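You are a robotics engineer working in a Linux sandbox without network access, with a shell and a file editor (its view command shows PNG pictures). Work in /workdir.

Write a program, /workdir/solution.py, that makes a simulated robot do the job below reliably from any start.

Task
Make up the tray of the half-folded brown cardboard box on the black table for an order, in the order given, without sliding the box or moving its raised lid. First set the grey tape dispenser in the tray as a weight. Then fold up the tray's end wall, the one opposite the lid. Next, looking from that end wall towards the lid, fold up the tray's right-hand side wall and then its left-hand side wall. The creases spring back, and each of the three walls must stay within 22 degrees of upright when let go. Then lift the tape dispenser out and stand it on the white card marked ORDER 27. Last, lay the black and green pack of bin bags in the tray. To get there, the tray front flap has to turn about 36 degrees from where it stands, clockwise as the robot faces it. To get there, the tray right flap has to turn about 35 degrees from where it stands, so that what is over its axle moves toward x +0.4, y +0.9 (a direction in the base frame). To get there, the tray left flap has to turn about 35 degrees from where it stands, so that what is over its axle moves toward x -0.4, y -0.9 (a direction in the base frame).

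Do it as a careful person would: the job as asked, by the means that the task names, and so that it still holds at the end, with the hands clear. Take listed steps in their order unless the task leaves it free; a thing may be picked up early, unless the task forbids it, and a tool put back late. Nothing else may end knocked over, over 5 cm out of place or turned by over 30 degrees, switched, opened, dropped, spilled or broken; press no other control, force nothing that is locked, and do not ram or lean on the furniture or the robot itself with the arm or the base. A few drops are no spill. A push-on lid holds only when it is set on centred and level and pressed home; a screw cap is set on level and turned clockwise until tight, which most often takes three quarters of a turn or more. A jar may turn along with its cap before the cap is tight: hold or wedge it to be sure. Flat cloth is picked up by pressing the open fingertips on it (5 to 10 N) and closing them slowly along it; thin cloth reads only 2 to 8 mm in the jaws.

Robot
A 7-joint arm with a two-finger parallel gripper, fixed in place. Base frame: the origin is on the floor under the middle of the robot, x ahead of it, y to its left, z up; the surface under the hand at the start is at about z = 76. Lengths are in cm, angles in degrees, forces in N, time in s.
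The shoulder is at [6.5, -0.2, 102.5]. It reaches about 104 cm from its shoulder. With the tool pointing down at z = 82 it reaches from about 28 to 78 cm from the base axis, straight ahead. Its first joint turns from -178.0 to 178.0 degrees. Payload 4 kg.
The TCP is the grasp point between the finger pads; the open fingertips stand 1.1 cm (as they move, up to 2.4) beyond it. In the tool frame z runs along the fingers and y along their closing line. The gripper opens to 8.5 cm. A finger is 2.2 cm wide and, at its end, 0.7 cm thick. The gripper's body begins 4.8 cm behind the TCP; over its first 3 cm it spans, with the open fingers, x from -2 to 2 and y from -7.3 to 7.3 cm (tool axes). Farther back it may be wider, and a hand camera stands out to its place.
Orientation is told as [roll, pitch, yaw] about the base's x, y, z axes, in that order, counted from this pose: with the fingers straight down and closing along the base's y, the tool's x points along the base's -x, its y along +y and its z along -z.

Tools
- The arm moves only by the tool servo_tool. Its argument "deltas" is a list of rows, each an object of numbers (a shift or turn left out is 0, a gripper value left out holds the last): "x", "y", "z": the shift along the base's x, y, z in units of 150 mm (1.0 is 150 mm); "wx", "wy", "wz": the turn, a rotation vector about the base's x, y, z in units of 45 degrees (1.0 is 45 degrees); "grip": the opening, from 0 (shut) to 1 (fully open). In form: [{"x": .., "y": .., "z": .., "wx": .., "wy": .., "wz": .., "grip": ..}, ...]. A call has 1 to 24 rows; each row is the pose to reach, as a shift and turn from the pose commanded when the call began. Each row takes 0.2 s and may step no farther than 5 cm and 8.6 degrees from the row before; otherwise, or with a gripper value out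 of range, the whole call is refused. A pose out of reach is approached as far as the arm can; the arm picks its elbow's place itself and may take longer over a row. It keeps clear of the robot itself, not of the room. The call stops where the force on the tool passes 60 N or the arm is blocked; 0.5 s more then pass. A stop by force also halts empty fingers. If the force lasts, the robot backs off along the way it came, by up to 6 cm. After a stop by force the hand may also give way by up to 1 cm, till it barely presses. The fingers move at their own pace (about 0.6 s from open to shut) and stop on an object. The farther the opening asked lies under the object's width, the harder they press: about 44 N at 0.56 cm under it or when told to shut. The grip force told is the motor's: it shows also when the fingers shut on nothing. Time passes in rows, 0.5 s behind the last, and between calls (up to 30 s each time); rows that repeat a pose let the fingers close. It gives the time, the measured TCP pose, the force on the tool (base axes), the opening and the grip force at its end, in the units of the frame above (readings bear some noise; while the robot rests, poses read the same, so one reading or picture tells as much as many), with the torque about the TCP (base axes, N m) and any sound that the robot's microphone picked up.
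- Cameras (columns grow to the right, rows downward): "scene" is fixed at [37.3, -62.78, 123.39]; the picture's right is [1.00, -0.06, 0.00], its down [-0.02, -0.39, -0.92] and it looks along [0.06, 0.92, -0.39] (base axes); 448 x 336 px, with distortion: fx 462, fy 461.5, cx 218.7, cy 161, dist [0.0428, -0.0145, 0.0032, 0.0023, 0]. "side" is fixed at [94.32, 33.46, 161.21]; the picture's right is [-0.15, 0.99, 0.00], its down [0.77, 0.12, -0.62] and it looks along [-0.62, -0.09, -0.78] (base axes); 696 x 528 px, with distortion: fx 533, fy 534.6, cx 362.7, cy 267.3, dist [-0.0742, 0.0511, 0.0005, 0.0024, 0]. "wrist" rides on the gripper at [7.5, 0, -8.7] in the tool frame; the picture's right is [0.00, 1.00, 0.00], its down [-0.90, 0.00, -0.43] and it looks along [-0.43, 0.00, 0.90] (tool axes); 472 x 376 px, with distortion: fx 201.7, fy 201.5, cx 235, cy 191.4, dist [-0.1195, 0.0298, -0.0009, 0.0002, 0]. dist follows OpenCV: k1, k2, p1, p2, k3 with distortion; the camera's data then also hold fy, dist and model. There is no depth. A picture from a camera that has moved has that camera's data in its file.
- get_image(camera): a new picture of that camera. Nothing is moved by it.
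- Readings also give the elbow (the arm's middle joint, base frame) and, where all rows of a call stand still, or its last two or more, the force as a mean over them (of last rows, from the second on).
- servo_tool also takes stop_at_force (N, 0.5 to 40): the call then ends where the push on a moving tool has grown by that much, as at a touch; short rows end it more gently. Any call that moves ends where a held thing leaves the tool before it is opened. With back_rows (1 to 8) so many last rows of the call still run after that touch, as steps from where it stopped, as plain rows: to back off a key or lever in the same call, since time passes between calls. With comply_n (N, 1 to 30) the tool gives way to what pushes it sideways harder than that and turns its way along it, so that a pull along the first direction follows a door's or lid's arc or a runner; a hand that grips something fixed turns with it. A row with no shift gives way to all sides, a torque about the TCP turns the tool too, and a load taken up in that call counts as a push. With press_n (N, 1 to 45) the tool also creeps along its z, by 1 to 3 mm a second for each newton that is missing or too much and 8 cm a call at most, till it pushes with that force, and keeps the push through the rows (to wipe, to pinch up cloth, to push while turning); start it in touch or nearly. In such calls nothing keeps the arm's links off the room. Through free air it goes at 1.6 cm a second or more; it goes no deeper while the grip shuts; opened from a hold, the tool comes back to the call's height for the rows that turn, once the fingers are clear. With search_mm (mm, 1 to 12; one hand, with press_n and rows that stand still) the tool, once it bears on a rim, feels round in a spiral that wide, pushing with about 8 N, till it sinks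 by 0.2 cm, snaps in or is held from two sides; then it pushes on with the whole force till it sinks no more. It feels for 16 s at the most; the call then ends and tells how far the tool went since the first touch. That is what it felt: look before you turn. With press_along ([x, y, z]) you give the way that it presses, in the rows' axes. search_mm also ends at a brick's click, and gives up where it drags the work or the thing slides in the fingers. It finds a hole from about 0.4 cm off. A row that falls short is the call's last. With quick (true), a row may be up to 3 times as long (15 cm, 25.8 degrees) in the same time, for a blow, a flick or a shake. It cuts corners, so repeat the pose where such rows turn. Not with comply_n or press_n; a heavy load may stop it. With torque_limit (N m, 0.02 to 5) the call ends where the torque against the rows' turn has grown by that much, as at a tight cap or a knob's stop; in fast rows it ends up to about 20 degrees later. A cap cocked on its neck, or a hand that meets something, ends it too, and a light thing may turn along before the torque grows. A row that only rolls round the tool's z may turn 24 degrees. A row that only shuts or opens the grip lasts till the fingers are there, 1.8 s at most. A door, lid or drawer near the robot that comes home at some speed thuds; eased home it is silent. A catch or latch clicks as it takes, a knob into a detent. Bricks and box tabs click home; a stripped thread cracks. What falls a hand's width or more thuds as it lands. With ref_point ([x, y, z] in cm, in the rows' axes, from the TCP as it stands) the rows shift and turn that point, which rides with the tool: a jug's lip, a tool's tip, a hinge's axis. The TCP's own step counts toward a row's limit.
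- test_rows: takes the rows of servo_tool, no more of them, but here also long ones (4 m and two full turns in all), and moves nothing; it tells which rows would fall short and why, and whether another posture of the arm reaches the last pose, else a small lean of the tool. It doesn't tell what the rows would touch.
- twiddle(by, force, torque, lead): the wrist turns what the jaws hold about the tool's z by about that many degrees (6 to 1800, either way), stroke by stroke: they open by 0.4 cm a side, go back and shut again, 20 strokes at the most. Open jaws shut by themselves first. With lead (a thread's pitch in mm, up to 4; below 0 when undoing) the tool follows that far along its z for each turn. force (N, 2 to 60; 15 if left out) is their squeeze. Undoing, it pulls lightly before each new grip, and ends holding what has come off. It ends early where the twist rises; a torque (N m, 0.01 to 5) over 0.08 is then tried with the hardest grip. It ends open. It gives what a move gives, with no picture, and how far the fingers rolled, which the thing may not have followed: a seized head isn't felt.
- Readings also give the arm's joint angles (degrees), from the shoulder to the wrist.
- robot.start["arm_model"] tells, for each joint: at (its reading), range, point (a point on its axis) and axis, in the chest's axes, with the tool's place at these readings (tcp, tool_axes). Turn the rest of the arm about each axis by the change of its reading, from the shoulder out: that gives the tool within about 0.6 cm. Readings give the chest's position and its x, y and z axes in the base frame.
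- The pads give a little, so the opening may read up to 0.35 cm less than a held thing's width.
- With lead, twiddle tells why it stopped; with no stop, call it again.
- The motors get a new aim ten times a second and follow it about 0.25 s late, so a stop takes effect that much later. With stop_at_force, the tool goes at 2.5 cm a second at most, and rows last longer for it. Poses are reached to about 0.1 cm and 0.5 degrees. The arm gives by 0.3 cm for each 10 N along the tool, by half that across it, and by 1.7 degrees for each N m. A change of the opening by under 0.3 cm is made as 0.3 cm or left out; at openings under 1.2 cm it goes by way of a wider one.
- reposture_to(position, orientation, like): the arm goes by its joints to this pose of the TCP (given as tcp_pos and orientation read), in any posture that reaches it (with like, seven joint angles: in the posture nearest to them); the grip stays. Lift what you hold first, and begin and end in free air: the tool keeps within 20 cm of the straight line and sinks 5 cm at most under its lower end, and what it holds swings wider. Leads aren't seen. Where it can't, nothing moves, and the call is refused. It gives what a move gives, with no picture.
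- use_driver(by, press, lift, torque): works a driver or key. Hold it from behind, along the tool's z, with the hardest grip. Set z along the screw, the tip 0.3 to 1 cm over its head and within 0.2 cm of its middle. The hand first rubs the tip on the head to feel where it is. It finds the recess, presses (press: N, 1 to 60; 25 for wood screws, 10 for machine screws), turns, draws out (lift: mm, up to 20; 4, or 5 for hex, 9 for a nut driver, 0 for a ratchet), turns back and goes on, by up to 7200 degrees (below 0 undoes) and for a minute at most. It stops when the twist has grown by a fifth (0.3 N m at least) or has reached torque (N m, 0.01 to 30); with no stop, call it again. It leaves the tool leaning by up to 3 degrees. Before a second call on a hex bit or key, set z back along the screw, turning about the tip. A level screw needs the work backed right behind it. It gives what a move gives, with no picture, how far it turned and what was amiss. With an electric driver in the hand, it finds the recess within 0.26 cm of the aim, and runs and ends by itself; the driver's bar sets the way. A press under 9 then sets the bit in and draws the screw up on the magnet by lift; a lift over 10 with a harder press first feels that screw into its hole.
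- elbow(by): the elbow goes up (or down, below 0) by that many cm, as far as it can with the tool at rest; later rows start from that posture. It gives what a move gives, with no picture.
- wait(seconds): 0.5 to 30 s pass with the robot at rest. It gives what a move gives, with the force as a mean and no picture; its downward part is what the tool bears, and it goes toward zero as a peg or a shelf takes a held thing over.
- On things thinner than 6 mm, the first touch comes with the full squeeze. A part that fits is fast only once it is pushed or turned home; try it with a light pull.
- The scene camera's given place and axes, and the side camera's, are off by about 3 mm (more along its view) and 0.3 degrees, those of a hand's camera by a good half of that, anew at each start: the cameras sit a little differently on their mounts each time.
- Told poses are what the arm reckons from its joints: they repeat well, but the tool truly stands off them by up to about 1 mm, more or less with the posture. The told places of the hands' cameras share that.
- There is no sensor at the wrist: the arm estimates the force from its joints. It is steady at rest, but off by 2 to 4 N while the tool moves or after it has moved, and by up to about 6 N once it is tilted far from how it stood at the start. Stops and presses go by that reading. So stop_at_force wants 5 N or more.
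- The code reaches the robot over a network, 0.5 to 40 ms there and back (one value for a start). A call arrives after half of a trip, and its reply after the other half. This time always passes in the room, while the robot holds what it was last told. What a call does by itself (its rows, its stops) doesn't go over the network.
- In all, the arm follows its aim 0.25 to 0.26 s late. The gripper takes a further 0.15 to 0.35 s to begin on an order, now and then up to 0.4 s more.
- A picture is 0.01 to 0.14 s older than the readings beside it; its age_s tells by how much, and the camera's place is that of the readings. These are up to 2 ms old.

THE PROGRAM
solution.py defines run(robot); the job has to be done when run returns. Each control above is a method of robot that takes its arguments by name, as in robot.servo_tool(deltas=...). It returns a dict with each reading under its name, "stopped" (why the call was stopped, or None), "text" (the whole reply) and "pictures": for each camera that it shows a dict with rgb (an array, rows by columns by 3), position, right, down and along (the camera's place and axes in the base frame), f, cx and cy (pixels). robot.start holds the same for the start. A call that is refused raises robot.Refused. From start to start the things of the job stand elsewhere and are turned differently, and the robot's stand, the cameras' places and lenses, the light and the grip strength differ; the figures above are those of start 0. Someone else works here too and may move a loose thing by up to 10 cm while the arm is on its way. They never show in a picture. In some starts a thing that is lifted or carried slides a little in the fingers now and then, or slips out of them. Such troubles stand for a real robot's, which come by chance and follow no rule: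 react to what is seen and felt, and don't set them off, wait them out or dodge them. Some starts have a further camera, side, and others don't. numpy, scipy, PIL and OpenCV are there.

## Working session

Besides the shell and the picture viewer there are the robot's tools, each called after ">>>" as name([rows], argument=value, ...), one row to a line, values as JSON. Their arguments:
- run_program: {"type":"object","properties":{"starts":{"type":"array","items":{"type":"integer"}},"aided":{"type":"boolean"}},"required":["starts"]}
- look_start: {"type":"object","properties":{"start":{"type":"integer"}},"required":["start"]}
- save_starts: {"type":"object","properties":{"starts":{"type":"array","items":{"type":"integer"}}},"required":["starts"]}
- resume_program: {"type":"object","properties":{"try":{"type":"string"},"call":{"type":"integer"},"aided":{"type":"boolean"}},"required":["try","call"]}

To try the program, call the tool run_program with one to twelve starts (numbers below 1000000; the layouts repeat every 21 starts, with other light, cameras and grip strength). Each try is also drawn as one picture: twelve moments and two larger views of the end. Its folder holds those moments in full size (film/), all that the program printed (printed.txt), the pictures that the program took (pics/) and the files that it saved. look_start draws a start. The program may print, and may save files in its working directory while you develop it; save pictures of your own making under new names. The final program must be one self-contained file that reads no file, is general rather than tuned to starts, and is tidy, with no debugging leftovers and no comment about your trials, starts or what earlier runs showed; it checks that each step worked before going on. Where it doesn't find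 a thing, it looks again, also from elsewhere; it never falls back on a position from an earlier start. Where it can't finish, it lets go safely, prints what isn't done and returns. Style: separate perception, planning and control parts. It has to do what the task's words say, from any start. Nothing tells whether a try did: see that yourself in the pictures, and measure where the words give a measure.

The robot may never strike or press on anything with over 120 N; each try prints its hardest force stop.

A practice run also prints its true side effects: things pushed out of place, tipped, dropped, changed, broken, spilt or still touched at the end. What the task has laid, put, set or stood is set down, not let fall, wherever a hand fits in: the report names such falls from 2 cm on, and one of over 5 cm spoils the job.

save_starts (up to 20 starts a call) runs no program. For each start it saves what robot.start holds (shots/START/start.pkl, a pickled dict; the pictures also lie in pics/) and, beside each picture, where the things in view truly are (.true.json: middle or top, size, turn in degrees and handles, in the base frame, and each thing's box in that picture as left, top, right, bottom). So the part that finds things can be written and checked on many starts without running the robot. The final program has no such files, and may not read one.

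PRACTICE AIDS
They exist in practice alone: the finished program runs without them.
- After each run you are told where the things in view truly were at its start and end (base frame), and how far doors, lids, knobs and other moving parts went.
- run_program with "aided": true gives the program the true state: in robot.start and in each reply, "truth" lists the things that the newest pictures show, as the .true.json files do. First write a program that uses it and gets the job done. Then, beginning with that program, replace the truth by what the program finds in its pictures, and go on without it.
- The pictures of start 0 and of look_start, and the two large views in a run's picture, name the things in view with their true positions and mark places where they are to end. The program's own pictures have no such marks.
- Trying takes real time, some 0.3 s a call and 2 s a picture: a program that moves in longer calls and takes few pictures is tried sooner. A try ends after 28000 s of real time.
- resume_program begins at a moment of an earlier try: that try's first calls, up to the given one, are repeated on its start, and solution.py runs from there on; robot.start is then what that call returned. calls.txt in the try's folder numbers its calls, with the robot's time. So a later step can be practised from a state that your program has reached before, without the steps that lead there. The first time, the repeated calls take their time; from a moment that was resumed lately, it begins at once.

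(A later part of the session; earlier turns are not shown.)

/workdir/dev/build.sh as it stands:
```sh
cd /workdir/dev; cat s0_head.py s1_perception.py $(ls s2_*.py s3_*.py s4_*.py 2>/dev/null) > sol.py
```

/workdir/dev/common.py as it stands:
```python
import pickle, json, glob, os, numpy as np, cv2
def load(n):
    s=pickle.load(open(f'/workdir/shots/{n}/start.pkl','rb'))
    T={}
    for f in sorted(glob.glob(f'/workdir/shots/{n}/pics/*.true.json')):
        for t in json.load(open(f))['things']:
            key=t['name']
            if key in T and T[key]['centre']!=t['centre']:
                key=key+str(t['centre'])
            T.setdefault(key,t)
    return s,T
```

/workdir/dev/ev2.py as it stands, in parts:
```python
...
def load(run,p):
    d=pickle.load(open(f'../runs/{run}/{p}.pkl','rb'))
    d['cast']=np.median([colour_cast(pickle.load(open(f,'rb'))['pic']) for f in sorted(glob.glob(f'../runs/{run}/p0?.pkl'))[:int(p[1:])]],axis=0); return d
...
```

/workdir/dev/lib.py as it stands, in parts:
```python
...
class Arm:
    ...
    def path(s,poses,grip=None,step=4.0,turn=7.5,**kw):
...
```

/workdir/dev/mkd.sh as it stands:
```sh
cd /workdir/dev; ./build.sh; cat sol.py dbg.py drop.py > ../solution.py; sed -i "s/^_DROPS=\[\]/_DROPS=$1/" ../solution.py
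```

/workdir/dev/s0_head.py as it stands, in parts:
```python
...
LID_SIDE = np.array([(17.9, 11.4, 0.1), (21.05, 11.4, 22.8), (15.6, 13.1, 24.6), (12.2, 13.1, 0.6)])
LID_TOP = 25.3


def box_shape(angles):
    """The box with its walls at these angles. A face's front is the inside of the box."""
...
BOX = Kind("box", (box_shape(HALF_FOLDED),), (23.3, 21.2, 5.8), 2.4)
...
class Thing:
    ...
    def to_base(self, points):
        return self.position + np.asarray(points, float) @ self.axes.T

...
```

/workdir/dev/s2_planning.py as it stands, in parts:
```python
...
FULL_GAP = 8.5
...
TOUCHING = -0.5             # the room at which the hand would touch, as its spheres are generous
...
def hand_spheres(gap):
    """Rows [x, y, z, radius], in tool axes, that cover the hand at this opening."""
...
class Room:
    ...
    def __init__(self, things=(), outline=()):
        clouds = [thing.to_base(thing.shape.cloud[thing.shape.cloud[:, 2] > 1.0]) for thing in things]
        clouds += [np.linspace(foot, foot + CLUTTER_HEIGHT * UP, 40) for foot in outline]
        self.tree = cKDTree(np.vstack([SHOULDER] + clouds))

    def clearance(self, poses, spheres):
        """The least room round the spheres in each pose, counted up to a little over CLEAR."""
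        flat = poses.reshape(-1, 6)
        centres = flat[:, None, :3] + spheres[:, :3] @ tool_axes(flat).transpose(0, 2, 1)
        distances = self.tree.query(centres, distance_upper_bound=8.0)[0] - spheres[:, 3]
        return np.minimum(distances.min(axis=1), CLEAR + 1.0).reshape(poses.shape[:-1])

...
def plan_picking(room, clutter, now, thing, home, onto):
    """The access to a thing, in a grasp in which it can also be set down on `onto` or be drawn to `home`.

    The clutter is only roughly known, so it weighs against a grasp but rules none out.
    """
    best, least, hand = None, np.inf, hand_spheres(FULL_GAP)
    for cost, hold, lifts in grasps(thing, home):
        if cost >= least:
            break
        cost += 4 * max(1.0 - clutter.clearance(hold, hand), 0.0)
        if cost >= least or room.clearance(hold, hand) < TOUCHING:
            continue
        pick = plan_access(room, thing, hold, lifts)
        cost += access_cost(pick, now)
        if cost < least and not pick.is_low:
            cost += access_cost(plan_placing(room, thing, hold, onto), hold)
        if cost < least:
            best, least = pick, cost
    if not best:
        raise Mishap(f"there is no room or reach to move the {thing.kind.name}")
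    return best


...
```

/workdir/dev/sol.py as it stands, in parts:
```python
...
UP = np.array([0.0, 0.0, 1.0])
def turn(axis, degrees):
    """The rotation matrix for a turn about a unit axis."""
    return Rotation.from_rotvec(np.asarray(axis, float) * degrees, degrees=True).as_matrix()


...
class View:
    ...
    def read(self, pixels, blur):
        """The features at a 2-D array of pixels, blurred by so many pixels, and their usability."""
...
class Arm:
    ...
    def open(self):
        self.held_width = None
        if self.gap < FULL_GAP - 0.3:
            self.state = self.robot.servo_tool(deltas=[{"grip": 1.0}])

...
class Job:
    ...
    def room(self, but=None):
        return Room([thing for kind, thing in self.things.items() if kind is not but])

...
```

```bash
cd /workdir; grep -E 'STATE|WALL|MOVED|stop|INHAND' runs/042_start168/log.txt | cut -c1-220 | head -120
```

```text
[247.2 #19] INHAND roll o [-0.1 -0.  -0.3] tilt 1 gap 4.96 at [22.5 62.3 87.6]
[253.7 #22] INHAND roll o [-0.4 -3.6 -9.5] tilt 74 gap 8.53 at [42.7 20.2 78.7]
[255.3 #23] INHAND roll o [-0.5 -2.7 -9.5] tilt 56 gap 8.53 at [43.  21.  78.7]
[255.3 #24] STATE DROPPED (0, 0, 0) pack [-0.4 -2.9  2.6] yaw 3 tilt 56 walls [79.5, 87.7, 88.1] disp [20.6, 41.9, 79.8] 46.0 0 box [44.6, 23.4, 76.1] -25.0
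[280.8 #40] INHAND roll o [-0.3 -0.3 -0.9] tilt 56 gap 5.28 at [44.4 20.8 87.7]
[287.0 #43] stop stopped in row 20: the force on the tool changed by as much as was ask [45.26, 23.31, 79.54] F [0.1, -2.1, -0.1]
[288.0 #44] stop stopped in row 2: the force on the tool changed by as much as was aske [45.27, 23.32, 79.54] F [0.0, -0.8, -1.2]
[304.2 #53] MOVED roll o [44.8 23.1 78.7] -> [44.8 23.2 79.2] -25.0 56 tcp [44.48, 22.83, 80.16]
[315.2 #62] WALL (0,) [82.0, 87.5, 87.0] [79.8, 87.4, 87.7]
[315.2 #62] STATE END pack [0.3 0.1 2.7] yaw -1 tilt 2 walls [79.8, 87.4, 87.7] disp [20.6, 41.9, 79.8] 46.0 0 box [44.6, 23.4, 76.1] -25.0
[333.4 #73] INHAND roll o [-0.1  0.  -0.3] tilt 2 gap 4.96 at [44.9 23.4 87.9]
[336.1 #75] INHAND roll o [-8.7  5.3 -9.6] tilt 65 gap 8.53 at [29.4 41.7 78.5]
[337.6 #77] STATE DROPPED (-11, 8, 21) pack [-21.6  10.3   2.4] yaw 62 tilt 65 walls [55.8, 87.3, 87.3] disp [20.6, 41.9, 79.8] 46.0 0 box [44.6, 23.3, 76.1] -25.0
[406.2 #107] INHAND roll o [-3.   0.1 -0.5] tilt 64 gap 5.31 at [29.2 38.7 87.5]
[414.6 #110] stop stopped in row 21: the force on the tool changed by as much as was ask [47.75, 22.0, 79.16] F [-1.5, -0.7, -1.9]
[415.6 #111] stop stopped in row 2: the force on the tool changed by as much as was aske [47.73, 22.13, 79.17] F [0.2, 0.0, -1.1]
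[442.2 #129] WALL (0,) [62.0, 86.5, 86.5] [57.0, 87.1, 87.0]
[463.0 #139] WALL (0, 0) [84.5, 87.0, 87.5] [82.0, 87.0, 87.0]
[463.0 #139] STATE END pack [ 0.3 -0.1  2.7] yaw 0 tilt 2 walls [82.0, 87.0, 87.0] disp [20.6, 41.9, 79.8] 46.0 0 box [44.6, 23.3, 76.1] -25.0
[481.9 #150] INHAND roll o [-0.  -0.  -0.4] tilt 2 gap 4.99 at [44.8 23.  87.8]
[483.5 #151] INHAND roll o [ 0.   0.  -0.7] tilt 1 gap 4.99 at [35.7 39.6 87.4]
[484.6 #152] MOVED half-f [44.6 23.3 76.1] -> [44.6 22.7 76.1] -23.0 0 tcp [35.67, 39.6, 88.19]
[484.6 #152] INHAND roll o [ 0.3  0.3 -9.5] tilt 3 gap 8.53 at [36.  39.9 78.7]
[486.2 #153] INHAND roll o [ 0.3  0.6 -9.6] tilt 2 gap 8.53 at [35.9 40.2 78.6]
[486.2 #154] STATE DROPPED (-14.5, 10.4, 28) pack [-14.8  12.7   2.5] yaw 32 tilt 2 walls [81.9, 87.0, 86.6] disp [20.6, 41.9, 79.8] 46.0 0 box [44.6, 22.7, 76.1] -23.0
[517.5 #168] INHAND roll o [ 3.2 -0.  -0.4] tilt 2 gap 4.99 at [38.9 43.3 87.6]
[524.8 #171] stop stopped in row 20: the force on the tool changed by as much as was ask [42.34, 23.96, 79.25] F [-0.8, -0.6, -1.1]
[525.8 #172] stop stopped in row 2: the force on the tool changed by as much as was aske [42.34, 23.97, 79.25] F [0.3, -0.9, -1.7]
[533.0 #179] WALL (0,) [84.5, 87.0, 87.5] [81.7, 87.0, 86.6]
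[533.0 #179] STATE END pack [0.6 0.1 2.7] yaw -1 tilt 2 walls [81.7, 87.0, 86.6] disp [20.6, 41.9, 79.8] 46.0 0 box [44.6, 22.7, 76.1] -23.0
[551.4 #190] INHAND roll o [-0.2  0.1 -0.3] tilt 2 gap 4.96 at [45.2 22.7 87.9]
[554.5 #192] MOVED half-f [44.6 22.7 76.1] -> [44.7 21.7 76.1] -21.0 0 tcp [32.99, 42.55, 88.24]
[554.5 #192] INHAND roll o [-0.4 -1.7 -9.7] tilt 72 gap 8.47 at [32.9 40.8 78.5]
[556.1 #194] STATE DROPPED (-18, 13, 35) pack [-17.9  13.6   2.4] yaw 29 tilt 72 walls [81.6, 86.9, 88.3] disp [20.6, 41.9, 79.8] 46.0 0 box [44.7, 21.7, 76.1] -21.0
[583.5 #208] INHAND roll o [-0.2 -0.1 -0.4] tilt 72 gap 5.28 at [34.4 39.6 87.6]
[590.6 #211] stop stopped in row 20: the force on the tool changed by as much as was ask [45.17, 21.73, 79.19] F [-0.9, -1.2, -2.0]
[591.6 #212] stop stopped in row 2: the force on the tool changed by as much as was aske [45.18, 21.74, 79.17] F [-1.5, 0.4, -1.7]
[592.8 #213] MOVED roll o [44.9 21.6 78.8] -> [45.2 22.2 78.7] -21.0 59 tcp [45.19, 21.74, 79.19]
[611.7 #225] MOVED roll o [45.2 22.2 78.7] -> [45.4 22.7 78.8] -21.0 2 tcp [45.33, 22.81, 80.02]
[617.8 #230] WALL (0,) [83.5, 86.5, 87.5] [81.4, 86.7, 88.0]
[617.8 #230] STATE END pack [0.3 1.2 2.7] yaw 0 tilt 2 walls [81.4, 86.7, 88.0] disp [20.6, 41.9, 79.8] 46.0 0 box [44.7, 21.7, 76.1] -21.0
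[635.8 #241] INHAND roll o [ 0.1 -0.  -0.3] tilt 1 gap 4.96 at [45.5 22.7 87.9]
[639.6 #243] INHAND roll o [ 0.7 -4.2 -9.3] tilt 8 gap 8.53 at [43.2 28.  78.9]
[641.2 #245] STATE DROPPED (-5, 9, 14) pack [-3.7  5.3  2.8] yaw 9 tilt 8 walls [54.1, 86.7, 83.9] disp [20.6, 41.9, 79.8] 46.0 0 box [44.7, 21.7, 76.1] -21.0
[677.6 #261] INHAND roll o [-0.   0.4 -0.9] tilt 8 gap 4.99 at [46.3 25.2 87.9]
[686.2 #266] stop stopped in row 20: the force on the tool changed by as much as was ask [47.14, 20.8, 79.83] F [-0.2, -0.2, -0.9]
[687.3 #267] stop stopped in row 2: the force on the tool changed by as much as was aske [47.16, 20.8, 79.82] F [-1.5, 1.2, -1.7]
[695.7 #274] WALL (0,) [67.0, 85.0, 86.0] [62.5, 86.6, 84.0]
[717.4 #284] WALL (0, 0) [84.5, 85.0, 86.0] [82.0, 86.5, 84.1]
[717.4 #284] STATE END pack [2.6 0.7 2.7] yaw 2 tilt 2 walls [82.0, 86.5, 84.1] disp [20.6, 41.9, 79.8] 46.0 0 box [44.7, 21.7, 76.1] -21.0
```

```bash
cd /workdir
bash dev/mkd.sh "[(-7.3,5.2,-22),(-10.9,7.8,-33),(-14.5,10.4,-44),(-3,8,70),(-25,15,49),(-8,7,45)]"
```

```text
(no output)
```

>>> resume_program(try="040_start168", call=90, aided=true)

```text
start 168: the program ran to its end; ended at 824 s after 301 calls; force stops 0; side effects: none; picture: runs/043_start168/film.png
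truly, at the start (base frame, cm): tape dispenser middle [64.3, -0.7, 79.6], turned 45.0 degrees; half-folded box middle [44.5, 23.3, 76.1], turned -25.0 degrees; tray front flap middle [32.5, 29.0, 78.4], turned to 54.0 degrees (shut 90.0, open 0.0); tray right flap middle [38.9, 12.5, 78.4], turned to 55.0 degrees (shut 90.0, open 0.0); tray left flap middle [49.3, 34.6, 78.4], turned to 55.0 degrees (shut 90.0, open 0.0); order card middle [20.5, 41.7, 76.1], turned 45.0 degrees; roll of bin bags middle [22.7, 62.2, 78.6], turned 45.0 degrees; lid right corner tab middle [55.9, 6.0, 100.7], turned to 85.4 degrees (shut 85.0, open 0.0); lid right flap middle [54.6, 5.1, 88.5], turned to 73.0 degrees (shut 73.0, open 0.0); lid front flap middle [61.2, 15.6, 100.0], turned to 74.0 degrees (shut 74.0, open 0.0); lid right back tab middle [52.6, 5.5, 77.6], turned to 87.7 degrees (shut 88.0, open 0.0); lid top flap middle [62.3, 15.1, 87.4], turned to 82.0 degrees (shut 82.0, open 0.0); cardboard scrap middle [77.1, -16.1, 76.1], turned -45.0 degrees; cardboard disc middle [80.3, -11.1, 76.1], turned -45.0 degrees; lid back flap middle [57.9, 17.1, 76.1], turned to -0.0 degrees (shut 98.0, open 0.0); cardboard disc middle [80.8, -9.2, 76.1], turned -45.0 degrees
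truly, at the end (base frame, cm): tape dispenser middle [20.6, 41.9, 79.8], turned 46.0 degrees; half-folded box middle [42.5, 21.2, 76.1], turned -34.0 degrees; tray front flap middle [30.5, 29.3, 76.1], turned to 0.0 degrees (shut 90.0, open 0.0); tray right flap middle [36.1, 12.5, 78.9], turned to 85.6 degrees (shut 90.0, open 0.0); tray left flap middle [48.6, 31.1, 78.7], turned to 67.9 degrees (shut 90.0, open 0.0); order card middle [20.5, 41.8, 76.1], turned 45.0 degrees; roll of bin bags middle [36.5, 34.4, 78.8], turned -34.0 degrees; lid left corner tab middle [63.2, 20.4, 100.7], turned to 85.4 degrees (shut 85.0, open 0.0); tray left corner tab middle [36.0, 38.6, 77.6], turned to 71.0 degrees (shut 90.0, open 0.0); lid front flap middle [57.7, 10.9, 100.0], turned to 74.0 degrees (shut 74.0, open 0.0); tray right corner tab middle [24.6, 21.7, 77.5], turned to 117.2 degrees (shut 90.0, open 0.0); lid right corner tab middle [51.0, 2.3, 100.7], turned to 85.4 degrees (shut 85.0, open 0.0); kitchen roll pack middle [59.7, 60.1, 106.0], turned -46.0 degrees; kitchen roll pack middle [60.1, 60.1, 126.0], turned -45.0 degrees; lid left flap middle [63.3, 22.0, 88.5], turned to 73.0 degrees (shut 73.0, open 0.0); lid top flap middle [58.7, 10.3, 87.4], turned to 82.0 degrees (shut 82.0, open 0.0)
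truly, parts that move: tray front flap turns from 90 (shut) to 0 (open) degrees: 54 at the start, -3.8 to 98.8 on the way, 0 at the end; tray right flap turns from 90 (shut) to 0 (open) degrees: 55 at the start, 55 to 87.8 on the way, 85.6 at the end; tray left flap turns from 90 (shut) to 0 (open) degrees: 55 at the start, 47.5 to 89.7 on the way, 67.9 at the end; lid right corner tab turns from 85 (shut) to 0 (open) degrees: 85.4 at the start, 85.4 to 85.4 on the way, 85.4 at the end; lid right flap turns from 73 (shut) to 0 (open) degrees: 73 at the start, 73 to 73 on the way, 73 at the end; lid front flap turns from 74 (shut) to 0 (open) degrees: 74 at the start, 74 to 74 on the way, 74 at the end; lid right back tab turns from 88 (shut) to 0 (open) degrees: 87.7 at the start, 87.7 to 87.7 on the way, 87.7 at the end; lid top flap turns from 82 (shut) to 0 (open) degrees: 82 at the start, 82 to 82 on the way, 82 at the end
Trying again: test drop.
Trying again: test drop.
Trying again: the pack of bin bags cannot be set down on the box.
Trying again: the pack of bin bags cannot be set down on the box.
Trying again: the pack of bin bags cannot be set down on the box.
Trying again: the pack of bin bags cannot be set down on the box.
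Trying again: the thing slipped out of the fingers.
Trying again: the pack of bin bags cannot be set down on the box.
Trying again: the pack of bin bags cannot be set down on the box.
Stopped, because the pack of bin bags could not be put in its place.
Not done: drop (-10.9, 7.8, -33); drop (-14.5, 10.4, -44); drop (-3, 8, 70); drop (-25, 15, 49); drop (-8, 7, 45).
```

```bash
cd /workdir; grep -v '  mv' runs/043_start168/log.txt | cut -c1-200 | sed -n 12,110p
```

```text
[210.9 #8] p03 pack of b 0.34 err -4.0 -100.1 56 roll -90 tilt 2 h 38 3.3s
[234.3 #10] p04 box 0.55 err -0.2 0.1 -0 h 20 0.8s
[238.2 #12] p05 pack of b 0.78 err 0.3 0.2 -0 roll 15 tilt 2 h 15 1.1s
[243.5 #14] p06 pack of b 0.77 err 0.8 0.3 1 roll 15 tilt 2 h 7 1.2s
[247.9 #17] p07 pack of b 0.74 err 1.3 0.4 2 roll 15 tilt 2 h 3 1.3s
[253.0 #19] INHAND roll o [-0.3 -0.1 -0.5] tilt 2 gap 4.99 at [22.5 62.3 87.4]
[259.1 #22] INHAND roll o [-1.8 -0.9 -9.4] tilt 2 gap 8.53 at [37.9 31.9 78.8]
[260.6 #24] STATE DROPPED (-7.3, 5.2, -22) pack [-9.6  4.9  2.7] yaw -18 tilt 2 walls [0.0, 87.8, 88.2] disp [20.6, 41.9, 79.8] 46.0 0 box [44.5, 23.4, 76.1] -25.0
[263.4 #27] p09 box 0.42 err -0.1 0.0 0 h 22 0.8s
[266.1 #29] p10 pack of b 0.67 err 1.0 0.2 1 roll 15 tilt 2 h 26 1.7s
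[271.6 #31] p11 pack of b 0.64 err 0.4 0.1 -0 roll 0 tilt 2 h 15 1.9s
[281.9 #33] p12 pack of b 0.63 err 0.4 0.1 1 roll 0 tilt 2 h 8 1.8s
[290.8 #36] p13 pack of b 0.60 err -0.0 0.0 -0 roll 0 tilt 2 h 3 2.3s
[297.3 #38] INHAND roll o [-3.4  0.1 -0.7] tilt 2 gap 4.96 at [37.9 31.9 87.9]
[298.7 #40] p14 box 0.50 err -0.3 0.0 -0 h 13 1.3s
[304.8 #41] stop stopped in row 20: the force on the tool changed by as much as was ask [47.83, 21.86, 79.48] F [-0.3, 0.7, -0.7]
[305.7 #42] stop stopped in row 2: the force on the tool changed by as much as was aske [47.88, 21.84, 79.48] F [-0.1, -0.7, -2.1]
[311.1 #47] p15 pack of b 0.79 err -0.0 -0.1 0 roll 0 tilt 2 h 22 1.8s
[311.1 #47] p15 box 0.38 err -0.4 0.0 -0 h 22 1.0s
[314.6 #49] p16 box 0.46 err -0.4 0.0 -0 h 22 0.9s
[314.6 #49] WALL (0,) [45.0, 87.5, 87.0] [18.9, 87.6, 88.0]
[327.6 #53] MOVED half-f [44.6 23.3 76.1] -> [45.2 23.2 76.1] -25.0 0 tcp [25.72, 26.15, 78.66]
[327.6 #53] MOVED roll o [44.9 23.4 78.8] -> [45.5 23.2 78.8] -25.0 2 tcp [25.72, 26.15, 78.66]
[328.6 #54] MOVED half-f [45.2 23.2 76.1] -> [45.4 23.1 76.1] -24.0 0 tcp [26.57, 25.8, 80.01]
[329.7 #55] MOVED half-f [45.4 23.1 76.1] -> [45.7 23.  76.1] -24.0 0 tcp [28.13, 25.07, 81.5]
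[329.7 #55] MOVED roll o [45.5 23.2 78.8] -> [46.  23.1 78.8] -24.0 2 tcp [28.13, 25.07, 81.5]
[354.4 #68] p17 box 0.45 err -0.4 0.0 -0 h 22 0.7s
[354.4 #68] WALL (0, 0) [45.5, 88.5, 87.0] [33.2, 87.4, 87.8]
[394.7 #87] p18 box 0.46 err -0.4 0.0 -0 h 22 0.8s
[394.7 #87] WALL (0, 0) [85.0, 88.5, 87.0] [81.4, 87.3, 87.6]
[394.7 #87] STATE END pack [0.2 0.2 2.7] yaw 0 tilt 2 walls [81.4, 87.3, 87.6] disp [20.6, 41.9, 79.8] 46.0 0 box [45.7, 23.0, 76.1] -24.0
[396.3 #89] p19 box 0.53 err -0.4 0.0 -0 h 22 0.8s
[398.3 #91] p20 pack of b 0.78 err -0.0 -0.2 -0 roll 0 tilt 2 h 15 1.8s
[404.4 #93] p21 pack of b 0.77 err -0.1 -0.1 -1 roll 0 tilt 2 h 7 1.8s
[409.5 #96] p22 pack of b 0.73 err -0.0 -0.2 -2 roll 0 tilt 2 h 3 1.4s
[414.8 #98] INHAND roll o [ 0.  -0.1 -0.5] tilt 2 gap 4.99 at [47.4 23.  87.7]
[417.5 #100] INHAND roll o [-1.4 -3.  -9.4] tilt 2 gap 8.53 at [35.  33.9 78.8]
[419.1 #102] STATE DROPPED (-10.9, 7.8, -33) pack [-14.2   5.6   2.7] yaw -20 tilt 2 walls [0.0, 87.2, 87.5] disp [20.6, 41.9, 79.8] 46.0 0 box [45.7, 23.0, 76.1] -24.0
[422.3 #105] p24 box 0.41 err -0.4 0.0 0 h 22 0.8s
[424.6 #107] p25 pack of b 0.72 err -0.2 0.2 -0 roll 15 tilt 2 h 26 1.9s
[427.2 #109] p26 pack of b 0.73 err -0.1 0.5 2 roll 15 tilt 2 h 26 1.7s
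[432.0 #111] p27 pack of b 0.75 err -0.4 0.5 2 roll 15 tilt 2 h 15 1.7s
[439.6 #113] p28 pack of b 0.74 err -0.3 0.0 -1 roll 0 tilt 2 h 7 1.5s
[446.4 #116] p29 pack of b 0.75 err -0.2 0.9 4 roll 15 tilt 2 h 3 1.6s
[453.6 #117] MOVED half-f [45.7 23.  76.1] -> [38.6 19.3 76.1] -46.0 0 tcp [32.75, 36.49, 79.46]
[455.3 #118] MOVED half-f [38.6 19.3 76.1] -> [38.9 19.6 80.1] -44.0 19 tcp [32.47, 36.15, 87.49]
[455.3 #118] INHAND roll o [ 3.5 -0.1 -0.6] tilt 3 gap 5.16 at [34.9 33.6 86.9]
[456.4 #119] MOVED half-f [38.9 19.6 80.1] -> [43.1 17.2 80.6] -39.0 16 tcp [35.25, 33.15, 87.64]
[457.6 #120] MOVED half-f [43.1 17.2 80.6] -> [51.2 12.9 80.9] -28.0 18 tcp [40.55, 27.17, 88.06]
[458.6 #121] MOVED half-f [51.2 12.9 80.9] -> [55.3 10.8 80.9] -23.0 18 tcp [43.38, 23.96, 88.18]
[458.6 #122] p30 box 0.11 err -14.1 7.5 -3 h 12 0.7s
[461.6 #124] MOVED half-f [55.3 10.8 80.9] -> [39.3 19.8 80.4] -44.0 21 tcp [32.65, 36.35, 88.01]
[466.2 #125] MOVED half-f [39.3 19.8 80.4] -> [38.8 19.2 76.1] -45.0 0 tcp [32.59, 36.28, 79.49]
[466.2 #125] stop stopped in row 20: the force on the tool changed by as much as was ask [32.59, 36.28, 79.49] F [-0.3, -1.1, 1.1]
[467.1 #126] stop stopped in row 2: the force on the tool changed by as much as was aske [32.59, 36.26, 79.49] F [-0.6, -0.5, 1.2]
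[474.1 #132] p31 box 0.20 err -10.5 0.2 -11 h 22 1.0s
[483.2 #138] p34 box 0.41 err -5.8 -0.4 0 h 38 0.8s
[483.2 #138] p34 box 0.37 err 0.1 -0.5 2 h 38 0.8s
[483.2 #138] p34 box 0.39 err 1.8 0.6 -2 h 38 0.6s
[491.3 #141] p35 box 0.30 err -4.9 -0.7 1 h 21 0.7s
[493.4 #143] p36 pack of b 0.65 err 0.4 -0.0 1 roll 0 tilt 2 h 26 1.7s
[501.2 #145] p37 pack of b 0.64 err 0.8 0.0 0 roll 0 tilt 2 h 15 1.8s
[511.0 #147] p38 pack of b 0.65 err 1.0 0.1 0 roll 0 tilt 2 h 7 1.8s
[518.7 #150] p39 pack of b 0.77 err 1.0 0.7 3 roll 15 tilt 2 h 3 2.0s
[526.3 #151] MOVED half-f [38.8 19.2 76.1] -> [38.6 19.  76.1] -44.0 0 tcp [35.65, 33.23, 79.31]
[528.3 #152] MOVED half-f [38.6 19.  76.1] -> [40.3 19.6 80.5] -46.0 24 tcp [37.15, 33.2, 88.01]
[528.3 #152] INHAND roll o [-0.8 -0.1 -0.5] tilt 1 gap 5.16 at [36.5 33.7 87.5]
[529.6 #153] MOVED half-f [40.3 19.6 80.5] -> [39.7  9.2 78.2] -44.0 39 tcp [35.28, 21.61, 88.24]
[529.6 #154] p40 box 0.23 err -11.8 5.7 4 h 12 0.9s
[532.4 #156] MOVED half-f [39.7  9.2 78.2] -> [40.4 19.6 80.5] -45.0 24 tcp [37.12, 33.24, 88.13]
[537.1 #157] MOVED half-f [40.4 19.6 80.5] -> [38.7 18.9 76.1] -45.0 0 tcp [35.83, 33.23, 79.35]
[537.1 #157] stop stopped in row 21: the force on the tool changed by as much as was ask [35.83, 33.23, 79.35] F [1.2, -0.6, 1.9]
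[538.1 #158] stop stopped in row 2: the force on the tool changed by as much as was aske [35.81, 33.22, 79.34] F [-0.9, -0.8, 1.1]
[544.4 #164] p41 box 0.27 err -4.8 -0.7 0 h 20 0.9s
[552.9 #170] p44 box 0.42 err -5.7 -0.5 1 h 38 0.9s
[552.9 #170] p44 box 0.37 err 0.5 2.1 -3 h 38 0.9s
[552.9 #170] p44 box 0.34 err -2.1 -0.5 -2 h 38 0.7s
[561.3 #173] p45 box 0.28 err -4.9 -0.7 1 h 21 0.8s
[563.5 #175] p46 pack of b 0.60 err 0.9 0.5 1 roll 15 tilt 2 h 26 1.7s
[567.5 #177] p47 pack of b 0.66 err 0.8 0.1 1 roll 0 tilt 2 h 15 1.7s
[574.0 #179] p48 pack of b 0.64 err 1.0 0.1 0 roll 0 tilt 2 h 7 1.7s
[579.9 #182] p49 pack of b 0.66 err 0.9 0.1 -1 roll 0 tilt 2 h 3 2.1s
[589.5 #184] MOVED half-f [38.7 18.9 76.1] -> [40.3 19.6 80.4] -47.0 24 tcp [37.35, 33.22, 88.05]
[589.5 #184] INHAND roll o [-0.7 -0.1 -0.5] tilt 3 gap 5.13 at [36.8 33.7 87.6]
[591.0 #185] MOVED half-f [40.3 19.6 80.4] -> [39.9  9.  77.9] -45.0 42 tcp [35.26, 21.29, 88.16]
[591.0 #186] p50 box 0.22 err -11.9 5.2 4 h 12 0.9s
[594.2 #188] MOVED half-f [39.9  9.  77.9] -> [40.3 19.7 80.5] -46.0 25 tcp [37.32, 33.33, 88.25]
[599.0 #189] MOVED half-f [40.3 19.7 80.5] -> [38.7 19.  76.1] -45.0 0 tcp [36.02, 33.25, 79.34]
[599.0 #189] stop stopped in row 21: the force on the tool changed by as much as was ask [36.02, 33.25, 79.34] F [-1.6, -1.5, 1.5]
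[600.0 #190] stop stopped in row 2: the force on the tool changed by as much as was aske [36.02, 33.24, 79.34] F [-1.8, -0.4, 0.4]
[607.0 #196] p51 box 0.27 err -4.7 -0.8 -0 h 20 0.8s
[615.4 #202] p54 box 0.41 err -5.7 -0.4 -0 h 38 0.8s
[615.4 #202] p54 box 0.38 err 0.4 1.9 -4 h 38 0.9s
[615.4 #202] p54 box 0.30 err -3.2 -2.4 4 h 38 0.7s
[623.6 #205] p55 box 0.28 err -4.9 -0.7 -0 h 21 0.8s
[634.5 #213] p59 box 0.36 err -6.6 -0.3 -1 h 38 0.9s
[634.5 #213] p59 box 0.38 err 0.0 -0.2 2 h 38 0.9s
[634.5 #213] p59 box 0.46 err 0.2 1.6 -1 h 38 0.7s
[634.5 #213] p59 box 0.31 err -7.8 -0.4 5 h 38 0.9s
```

View /workdir/runs/043_start168/film.png

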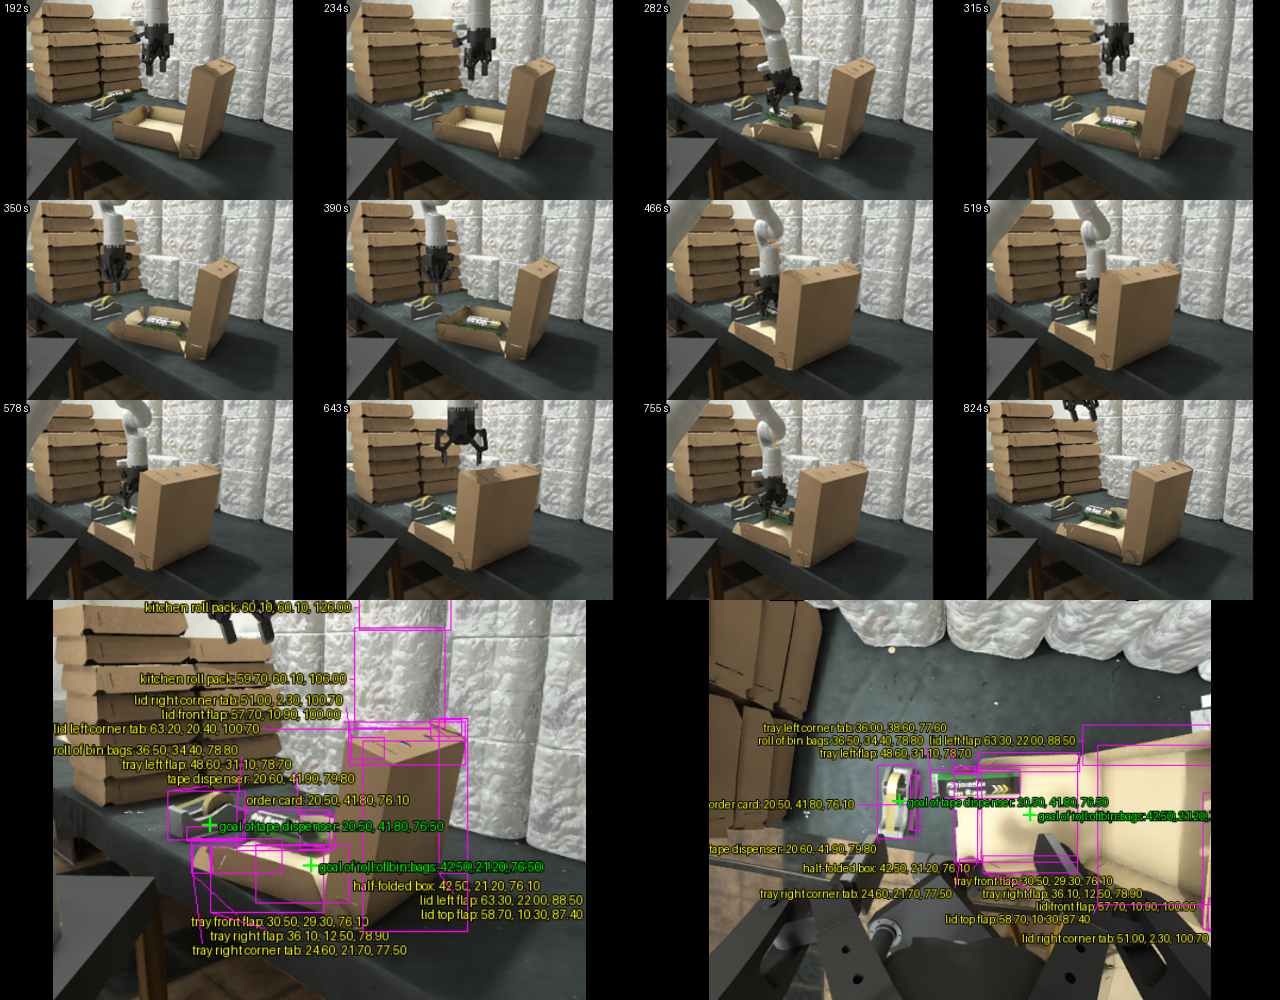

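```bash
cd /workdir; for f in runs/0{13,14,15,16,17,18,19,20,21,22,24,25,28,29,30,31,32,33,34,35,36,37}_*/log.txt; do [ -f $f ] && grep -B3 'left the tool' $f | grep -E 'INHAND|left the tool' | tail -40 | awk -v f=$f '/INHAND/{a=$0} /left the tool/{print f, substr(a,1,110), "|", $(NF-6),$(NF-5),$(NF-4)}'; done 2>/dev/null | cut -c6-200; grep -c slipped runs/0{23,26,27,2[89],3*,40}_*/printed.txt | grep -v ':0'
```

```text
013_start2/log.txt [205.0 #87] INHAND tape d [ 0.2 -1.4 -8.4] tilt 0 gap 0.48 at [43.3 29.2 79.8] | [43.68, 30.53, 88.21]
014_start16/log.txt [174.7 #75] INHAND tape d [ 0.2  0.  -5.7] tilt 0 gap 1.89 at [55.2 27.1 79.8] | [55.04, 27.15, 85.51]
014_start16/log.txt [270.8 #121] INHAND roll o [-1.   1.7 -9.5] tilt 2 gap 0.0 at [27.7 57.7 78.6] | [29.53, 57.05, 88.05]
014_start16/log.txt [300.0 #138] INHAND roll o [-0.6  5.8 -9.6] tilt 114 gap 3.81 at [23.5 61.8 78.4] | [28.19, 58.34, 88.01]
016_start16/log.txt [368.5 #20] INHAND roll o [ 3.  -2.8 -9.6] tilt 50 gap 0.0 at [30.6 55.1 78.5] | [34.4, 53.41, 88.09]
018_start28/log.txt [231.7 #97] INHAND tape d [ 1.  -0.  -8.4] tilt 1 gap 0.55 at [45.9 37.9 79.7] | [46.06, 38.87, 88.14]
018_start28/log.txt [268.9 #116] INHAND tape d [ 1.4 -0.2 -5.6] tilt 13 gap 0.0 at [44.1 38.4 80.2] | [43.99, 39.83, 85.77]
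021_start28/log.txt [515.5 #115] INHAND roll o [-0.2 -0.4 -9.4] tilt 2 gap 2.44 at [40.3 66.2 78.6] | [40.45, 65.75, 88.01]
022_start47/log.txt [102.9 #34] INHAND tape d [ -4.   12.5 -23.5] tilt 89 gap 4.32 at [61.  -8.1 64.6] | [51.89, 1.34, 88.07]
022_start48/log.txt [ 95.5 #33] INHAND tape d [-0.3  0.3 -8.3] tilt 0 gap 2.45 at [69.7 -2.6 79.6] | [69.33, -2.59, 87.86]
036_start128/log.txt [165.5 #43] INHAND tape d [-0.1 -1.2 -7.4] tilt 0 gap 0.0 at [66.2  6.9 79.6] | [67.0, 6.03, 87.04]
runs/023_start100/printed.txt:1
runs/026_start107/printed.txt:1
runs/026_start108/printed.txt:3
runs/026_start115/printed.txt:1
runs/027_start116/printed.txt:1
runs/027_start119/printed.txt:1
runs/032_start132/printed.txt:1
runs/032_start136/printed.txt:1
runs/036_start128/printed.txt:1
runs/038_start141/printed.txt:1
runs/039_start153/printed.txt:1
runs/039_start156/printed.txt:3
runs/040_start168/printed.txt:1
runs/040_start169/printed.txt:1
runs/040_start170/printed.txt:1
```

```bash
cd /workdir; cat dev/evq.py | head -50; cat dev/evp.py | head -40; python3 - <<'E'
import pickle,glob,numpy as np,sys
sys.path.insert(0,'dev')
from sol import turn,UP
for n in ('p05','p09','p24','p28'):
    d=pickle.load(open(f'runs/043_start168/{n}.pkl','rb')); T=d['truth']; b=T['half-folded box']
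    for k in ('tray left corner tab','tray right corner tab','tray front flap'):
        t=T[k]; print(n,k,((np.array(t['centre'])-b['centre'])@turn(UP,b['yaw'])).round(1),t.get('size'),t.get('now'))
E
python3 - <<'E'
from PIL import Image
import pickle
ims=[Image.fromarray(pickle.load(open(f'/workdir/runs/043_start168/{n}.pkl','rb'))['pic']['rgb']) for n in ('p09','p16','p24','p28')]
W,H=ims[0].size
s=Image.new('RGB',(W*4,H))
for i,im in enumerate(ims): s.paste(im,(i*W,0))
s.save('/workdir/view/a.png')
E
```

```text
# pack finds on all saved aided pictures: old model vs new
import sol as N, sol_old as O, numpy as np, pickle, glob, sys, re, time
from multiprocessing import Pool
def one(a):
    f,casts=a; d=pickle.load(open(f,'rb')); t=d['truth'].get('roll of bin bags'); s=f[8:]+' tilt %3d h %2.0f '%(t['tilt'],d['tcp'][2]-76); R=[]
    for M in (O,N):
        K={k.name:k for k in (M.BOX,M.CARD,M.DISPENSER,M.PACK)}; known={}
        for n,(p,y,A,i) in d['known'].items():
            k=K[n]; th=M.Thing(k,k.shapes[len(k.shapes)//2 if M is O else 0],p,y); known[k]=th.with_angles(A) if k is M.BOX else th
        v=M.View(d['pic'],casts,d['gap']); t0=time.process_time()
        th=M.find(v,M.PACK,known,known[M.PACK].position if M.PACK in known else np.array([*t['centre'][:2],76.]),14.)
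        if not th: s+='| none'; R.append(None); continue
        e=(th.position-np.array(t['centre']))@M.turn(M.UP,t['yaw']); R.append((th.score,e[0],e[1],M.wrap(th.yaw-t['yaw'],180),th.shape.roll))
        s+='| %.2f e %4.1f %4.1f %4.0f roll %4d %.1fs '%(th.score,e[0],e[1],M.wrap(th.yaw-t['yaw']),th.shape.roll,time.process_time()-t0)
    return s,R,t['tilt'],d['tcp'][2]-76
jobs=[]
for run in sorted(glob.glob('../runs/0[12]*')):
    try: L=open(run+'/log.txt').read()
    except OSError: continue
    ps=sorted(set(re.findall(r'(p\d\d) pack of b.* h (?:[0-9]|[12][0-9]) ',L)))
    if not ps: continue
    try:
        if 'known' not in pickle.load(open(run+'/p01.pkl','rb')): continue
    except Exception: continue
    c=np.median([N.colour_cast(pickle.load(open(f,'rb'))['pic']) for f in sorted(glob.glob(run+'/p*.pkl'))[:8]],axis=0)
    jobs+=[(run+'/%s.pkl'%p,c) for p in ps]
print(len(jobs))
with Pool(int(sys.argv[1])) as P: res=P.map(one,jobs)
pickle.dump(res,open('evq.pkl','wb'))
for s,R,tilt,h in res:
    if tilt>10 or None in R or abs(R[1][4])>=20 or abs(R[1][2])>0.7 or R[1][0]<0.52: print(s)
for i in (0,1):
    A=np.array([R[i] for s,R,tilt,h in res if tilt<10 and None not in R and h>10]); print(i,len(A),'score',A[:,0].mean().round(3),A[:,0].min().round(2),'rms',np.sqrt((A[:,1:]**2).mean(0)).round(2),'max',np.abs(A[:,1:]).max(0).round(1))
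from ev2 import *
from common import load
np.set_printoptions(precision=1,suppress=True,linewidth=200)
for n in map(int,sys.argv[1:]):
    s,T=load(n); W={k:Thing(k,k.shapes[0],np.array([*T[nm]['centre'][:2],76.]),T[nm]['yaw']) for nm,k in K.values()}
    room=lambda but=None:Room([t for k,t in W.items() if k is not but])
    now=survey_pose(-10); t0=time.time()
    def go(g,sp=hand_spheres(8.5),rc=0,but=None):
        global now
        t=time.time(); p=plan_path(room(but),now,g,sp,rc); now=g
        if len(p)>1: print('    via',[np.r_[W[BOX].to_own(x[:3]),x[3:]] for x in p[:-1]],'%.1fs'%(time.time()-t))
    def transfer(k,o):
        global now
        v=plan_view(room(),now,W[o]); go(v); t=time.time(); a=plan_picking(room(k),Room(),now,W[k],W[o]); b=plan_placing(room(k),W[k],a.hold,W[o])
        print(' ',k.name[:4],'view',v,'%.1fs'%(time.time()-t))
        for x in (a,b): print('     hold',x.hold,'room %.1f'%x.room,*[(y-x.hold)[:3] for y in (x.near,x.hover,x.lifted)])
        go(a.hover); now=a.lifted; go(b.lifted,loaded_spheres(W[k],a.hold),3,k); W[k]=destination(W[k],W[o]); now=b.hover
    print(n); transfer(DISPENSER,BOX)
    for i,w in enumerate(WALLS):
        go(plan_view(room(),now,W[BOX])); p=plan_push(room(),now,W[BOX],i,88); print('  fold',np.r_[W[BOX].to_own(p[3,:3]),p[3,3:]]); go(p[0]); A=list(W[BOX].angles); A[i]=88; W[BOX]=W[BOX].with_angles(A)
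    transfer(DISPENSER,CARD); transfer(PACK,BOX)
p05 tray left corner tab [-11.    9.6   3.6] None 119.5
p05 tray right corner tab [-11.   -9.5   3.6] None 119.1
p05 tray front flap [-12.3   0.    2.7] None 79.3
p09 tray left corner tab [-15.   10.    1.6] None 102.7
p09 tray right corner tab [-15.1  -9.6   1.4] None 119.0
p09 tray front flap [-14.4   0.    0. ] None 0.0
p24 tray left corner tab [-15.1   9.7   1.5] None 110.6
p24 tray right corner tab [-15.   -9.5   1.4] None 118.4
p24 tray front flap [-14.5   0.    0. ] None 0.0
p28 tray left corner tab [-15.1   9.7   1.5] None 110.6
p28 tray right corner tab [-15.   -9.5   1.4] None 118.4
p28 tray front flap [-14.5   0.    0. ] None 0.0
```

View /workdir/view/a.png

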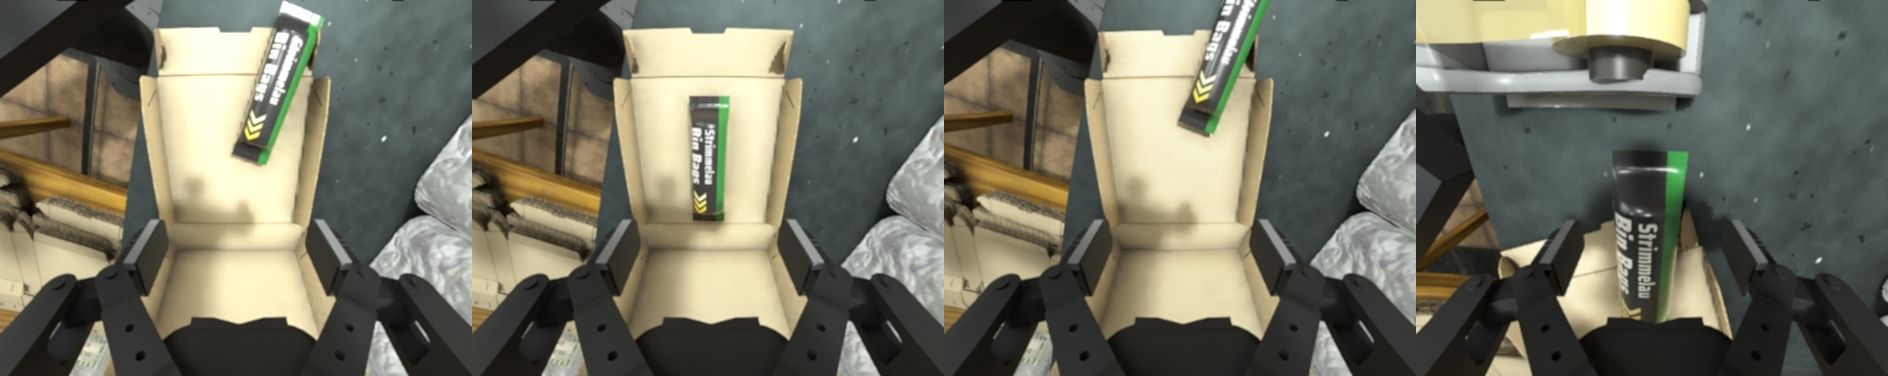

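```bash
cd /workdir; python3 - <<'E'
p='dev/s0_head.py'; s=open(p).read()
s=s.replace('''LID_TOP = 25.3
''','''LID_TOP = 25.3
# Where the end wall's corner tabs stand when that wall is down.
TABS = np.array([(x, y, z) for x in np.arange(-17.4, -11.5, 0.7) for y in (-9.6, 9.6) for z in (2.0, 3.0, 4.0)])
''')
open(p,'w').write(s)
p='dev/s2_planning.py'; s=open(p).read()
s=s.replace('''        clouds += [np.linspace(foot,''','''        clouds += [thing.to_base(TABS) for thing in things if thing.kind is BOX]
        clouds += [np.linspace(foot,''')
s=s.replace('''    best, least, hand = None, np.inf, hand_spheres(FULL_GAP)
''','''    best, least, hand = None, np.inf, hand_spheres(FULL_GAP)
    between_fingers = np.array([(0, y, z, 1.6) for y in np.arange(-3.5, 4) for z in (0, -2)])
''')
s=s.replace('''        if cost >= least or room.clearance(hold, hand) < TOUCHING:''','''        if cost >= least or room.clearance(hold, np.vstack([hand, between_fingers])) < TOUCHING:''')
open(p,'w').write(s)
E
bash dev/mkd.sh "[(-10.9,7.8,-33),(-14.5,10.4,-44),(-3,8,70),(-25,15,49),(-8,7,45)]"
```

```text
(no output)
```

>>> resume_program(try="040_start168", call=90, aided=true)

```text
start 168: the program ran to its end; ended at 690 s after 259 calls; force stops 0; side effects: none; picture: runs/044_start168/film.png
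truly, at the start (base frame, cm): tape dispenser middle [64.3, -0.7, 79.6], turned 45.0 degrees; half-folded box middle [44.5, 23.3, 76.1], turned -25.0 degrees; tray front flap middle [32.5, 29.0, 78.4], turned to 54.0 degrees (shut 90.0, open 0.0); tray right flap middle [38.9, 12.5, 78.4], turned to 55.0 degrees (shut 90.0, open 0.0); tray left flap middle [49.3, 34.6, 78.4], turned to 55.0 degrees (shut 90.0, open 0.0); order card middle [20.5, 41.7, 76.1], turned 45.0 degrees; roll of bin bags middle [22.7, 62.2, 78.6], turned 45.0 degrees; lid right corner tab middle [55.9, 6.0, 100.7], turned to 85.4 degrees (shut 85.0, open 0.0); lid right flap middle [54.6, 5.1, 88.5], turned to 73.0 degrees (shut 73.0, open 0.0); lid front flap middle [61.2, 15.6, 100.0], turned to 74.0 degrees (shut 74.0, open 0.0); lid right back tab middle [52.6, 5.5, 77.6], turned to 87.7 degrees (shut 88.0, open 0.0); lid top flap middle [62.3, 15.1, 87.4], turned to 82.0 degrees (shut 82.0, open 0.0); cardboard scrap middle [77.1, -16.1, 76.1], turned -45.0 degrees; cardboard disc middle [80.3, -11.1, 76.1], turned -45.0 degrees; lid back flap middle [57.9, 17.1, 76.1], turned to -0.0 degrees (shut 98.0, open 0.0); cardboard disc middle [80.8, -9.2, 76.1], turned -45.0 degrees
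truly, at the end (base frame, cm): tape dispenser middle [20.6, 41.9, 79.8], turned 46.0 degrees; half-folded box middle [44.5, 24.0, 76.1], turned -23.0 degrees; tray front flap middle [34.3, 28.2, 78.8], turned to 102.6 degrees (shut 90.0, open 0.0); tray right flap middle [39.9, 14.2, 78.9], turned to 86.4 degrees (shut 90.0, open 0.0); tray left flap middle [49.1, 36.4, 76.9], turned to 16.9 degrees (shut 90.0, open 0.0); order card middle [20.5, 41.8, 76.1], turned 45.0 degrees; roll of bin bags middle [46.1, 22.8, 78.8], turned 156.0 degrees; lid front flap middle [61.4, 16.9, 100.0], turned to 74.0 degrees (shut 74.0, open 0.0); lid right corner tab middle [56.5, 7.2, 100.7], turned to 85.4 degrees (shut 85.0, open 0.0); lid left corner tab middle [64.9, 27.3, 100.7], turned to 85.4 degrees (shut 85.0, open 0.0); lid right flap middle [55.3, 6.2, 88.5], turned to 73.0 degrees (shut 73.0, open 0.0); lid top flap middle [62.5, 16.5, 87.4], turned to 82.0 degrees (shut 82.0, open 0.0); lid left flap middle [64.7, 28.8, 88.5], turned to 73.0 degrees (shut 73.0, open 0.0); tray right corner tab middle [32.0, 18.8, 79.1], turned to 117.5 degrees (shut 90.0, open 0.0); tray left corner tab middle [39.4, 36.5, 79.1], turned to 115.3 degrees (shut 90.0, open 0.0); lid right back tab middle [53.3, 6.5, 77.6], turned to 87.7 degrees (shut 88.0, open 0.0)
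truly, parts that move: tray front flap turns from 90 (shut) to 0 (open) degrees: 54 at the start, 0 to 119.9 on the way, 102.6 at the end; tray right flap turns from 90 (shut) to 0 (open) degrees: 55 at the start, 55 to 87.8 on the way, 86.4 at the end; tray left flap turns from 90 (shut) to 0 (open) degrees: 55 at the start, 0 to 88.2 on the way, 16.9 at the end; lid right corner tab turns from 85 (shut) to 0 (open) degrees: 85.4 at the start, 85.4 to 85.4 on the way, 85.4 at the end; lid right flap turns from 73 (shut) to 0 (open) degrees: 73 at the start, 73 to 73 on the way, 73 at the end; lid front flap turns from 74 (shut) to 0 (open) degrees: 74 at the start, 74 to 74 on the way, 74 at the end; lid right back tab turns from 88 (shut) to 0 (open) degrees: 87.7 at the start, 87.7 to 87.7 on the way, 87.7 at the end; lid top flap turns from 82 (shut) to 0 (open) degrees: 82 at the start, 82 to 82 on the way, 82 at the end
Trying again: the thing slipped out of the fingers.
Trying again: test drop.
Trying again: test drop.
Trying again: test drop.
Trying again: the left-hand wall is out of reach.
Trying again: the left-hand wall is out of reach.
Trying again: the left-hand wall is out of reach.
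Trying again: the left-hand wall is out of reach.
Trying again: the left-hand wall is out of reach.
Trying again: the left-hand wall is out of reach.
Trying again: the left-hand wall is out of reach.
Trying again: the left-hand wall is out of reach.
Stopped, because the left-hand wall does not stay upright.
Not done: drop (-3, 8, 70); drop (-25, 15, 49); drop (-8, 7, 45).
```

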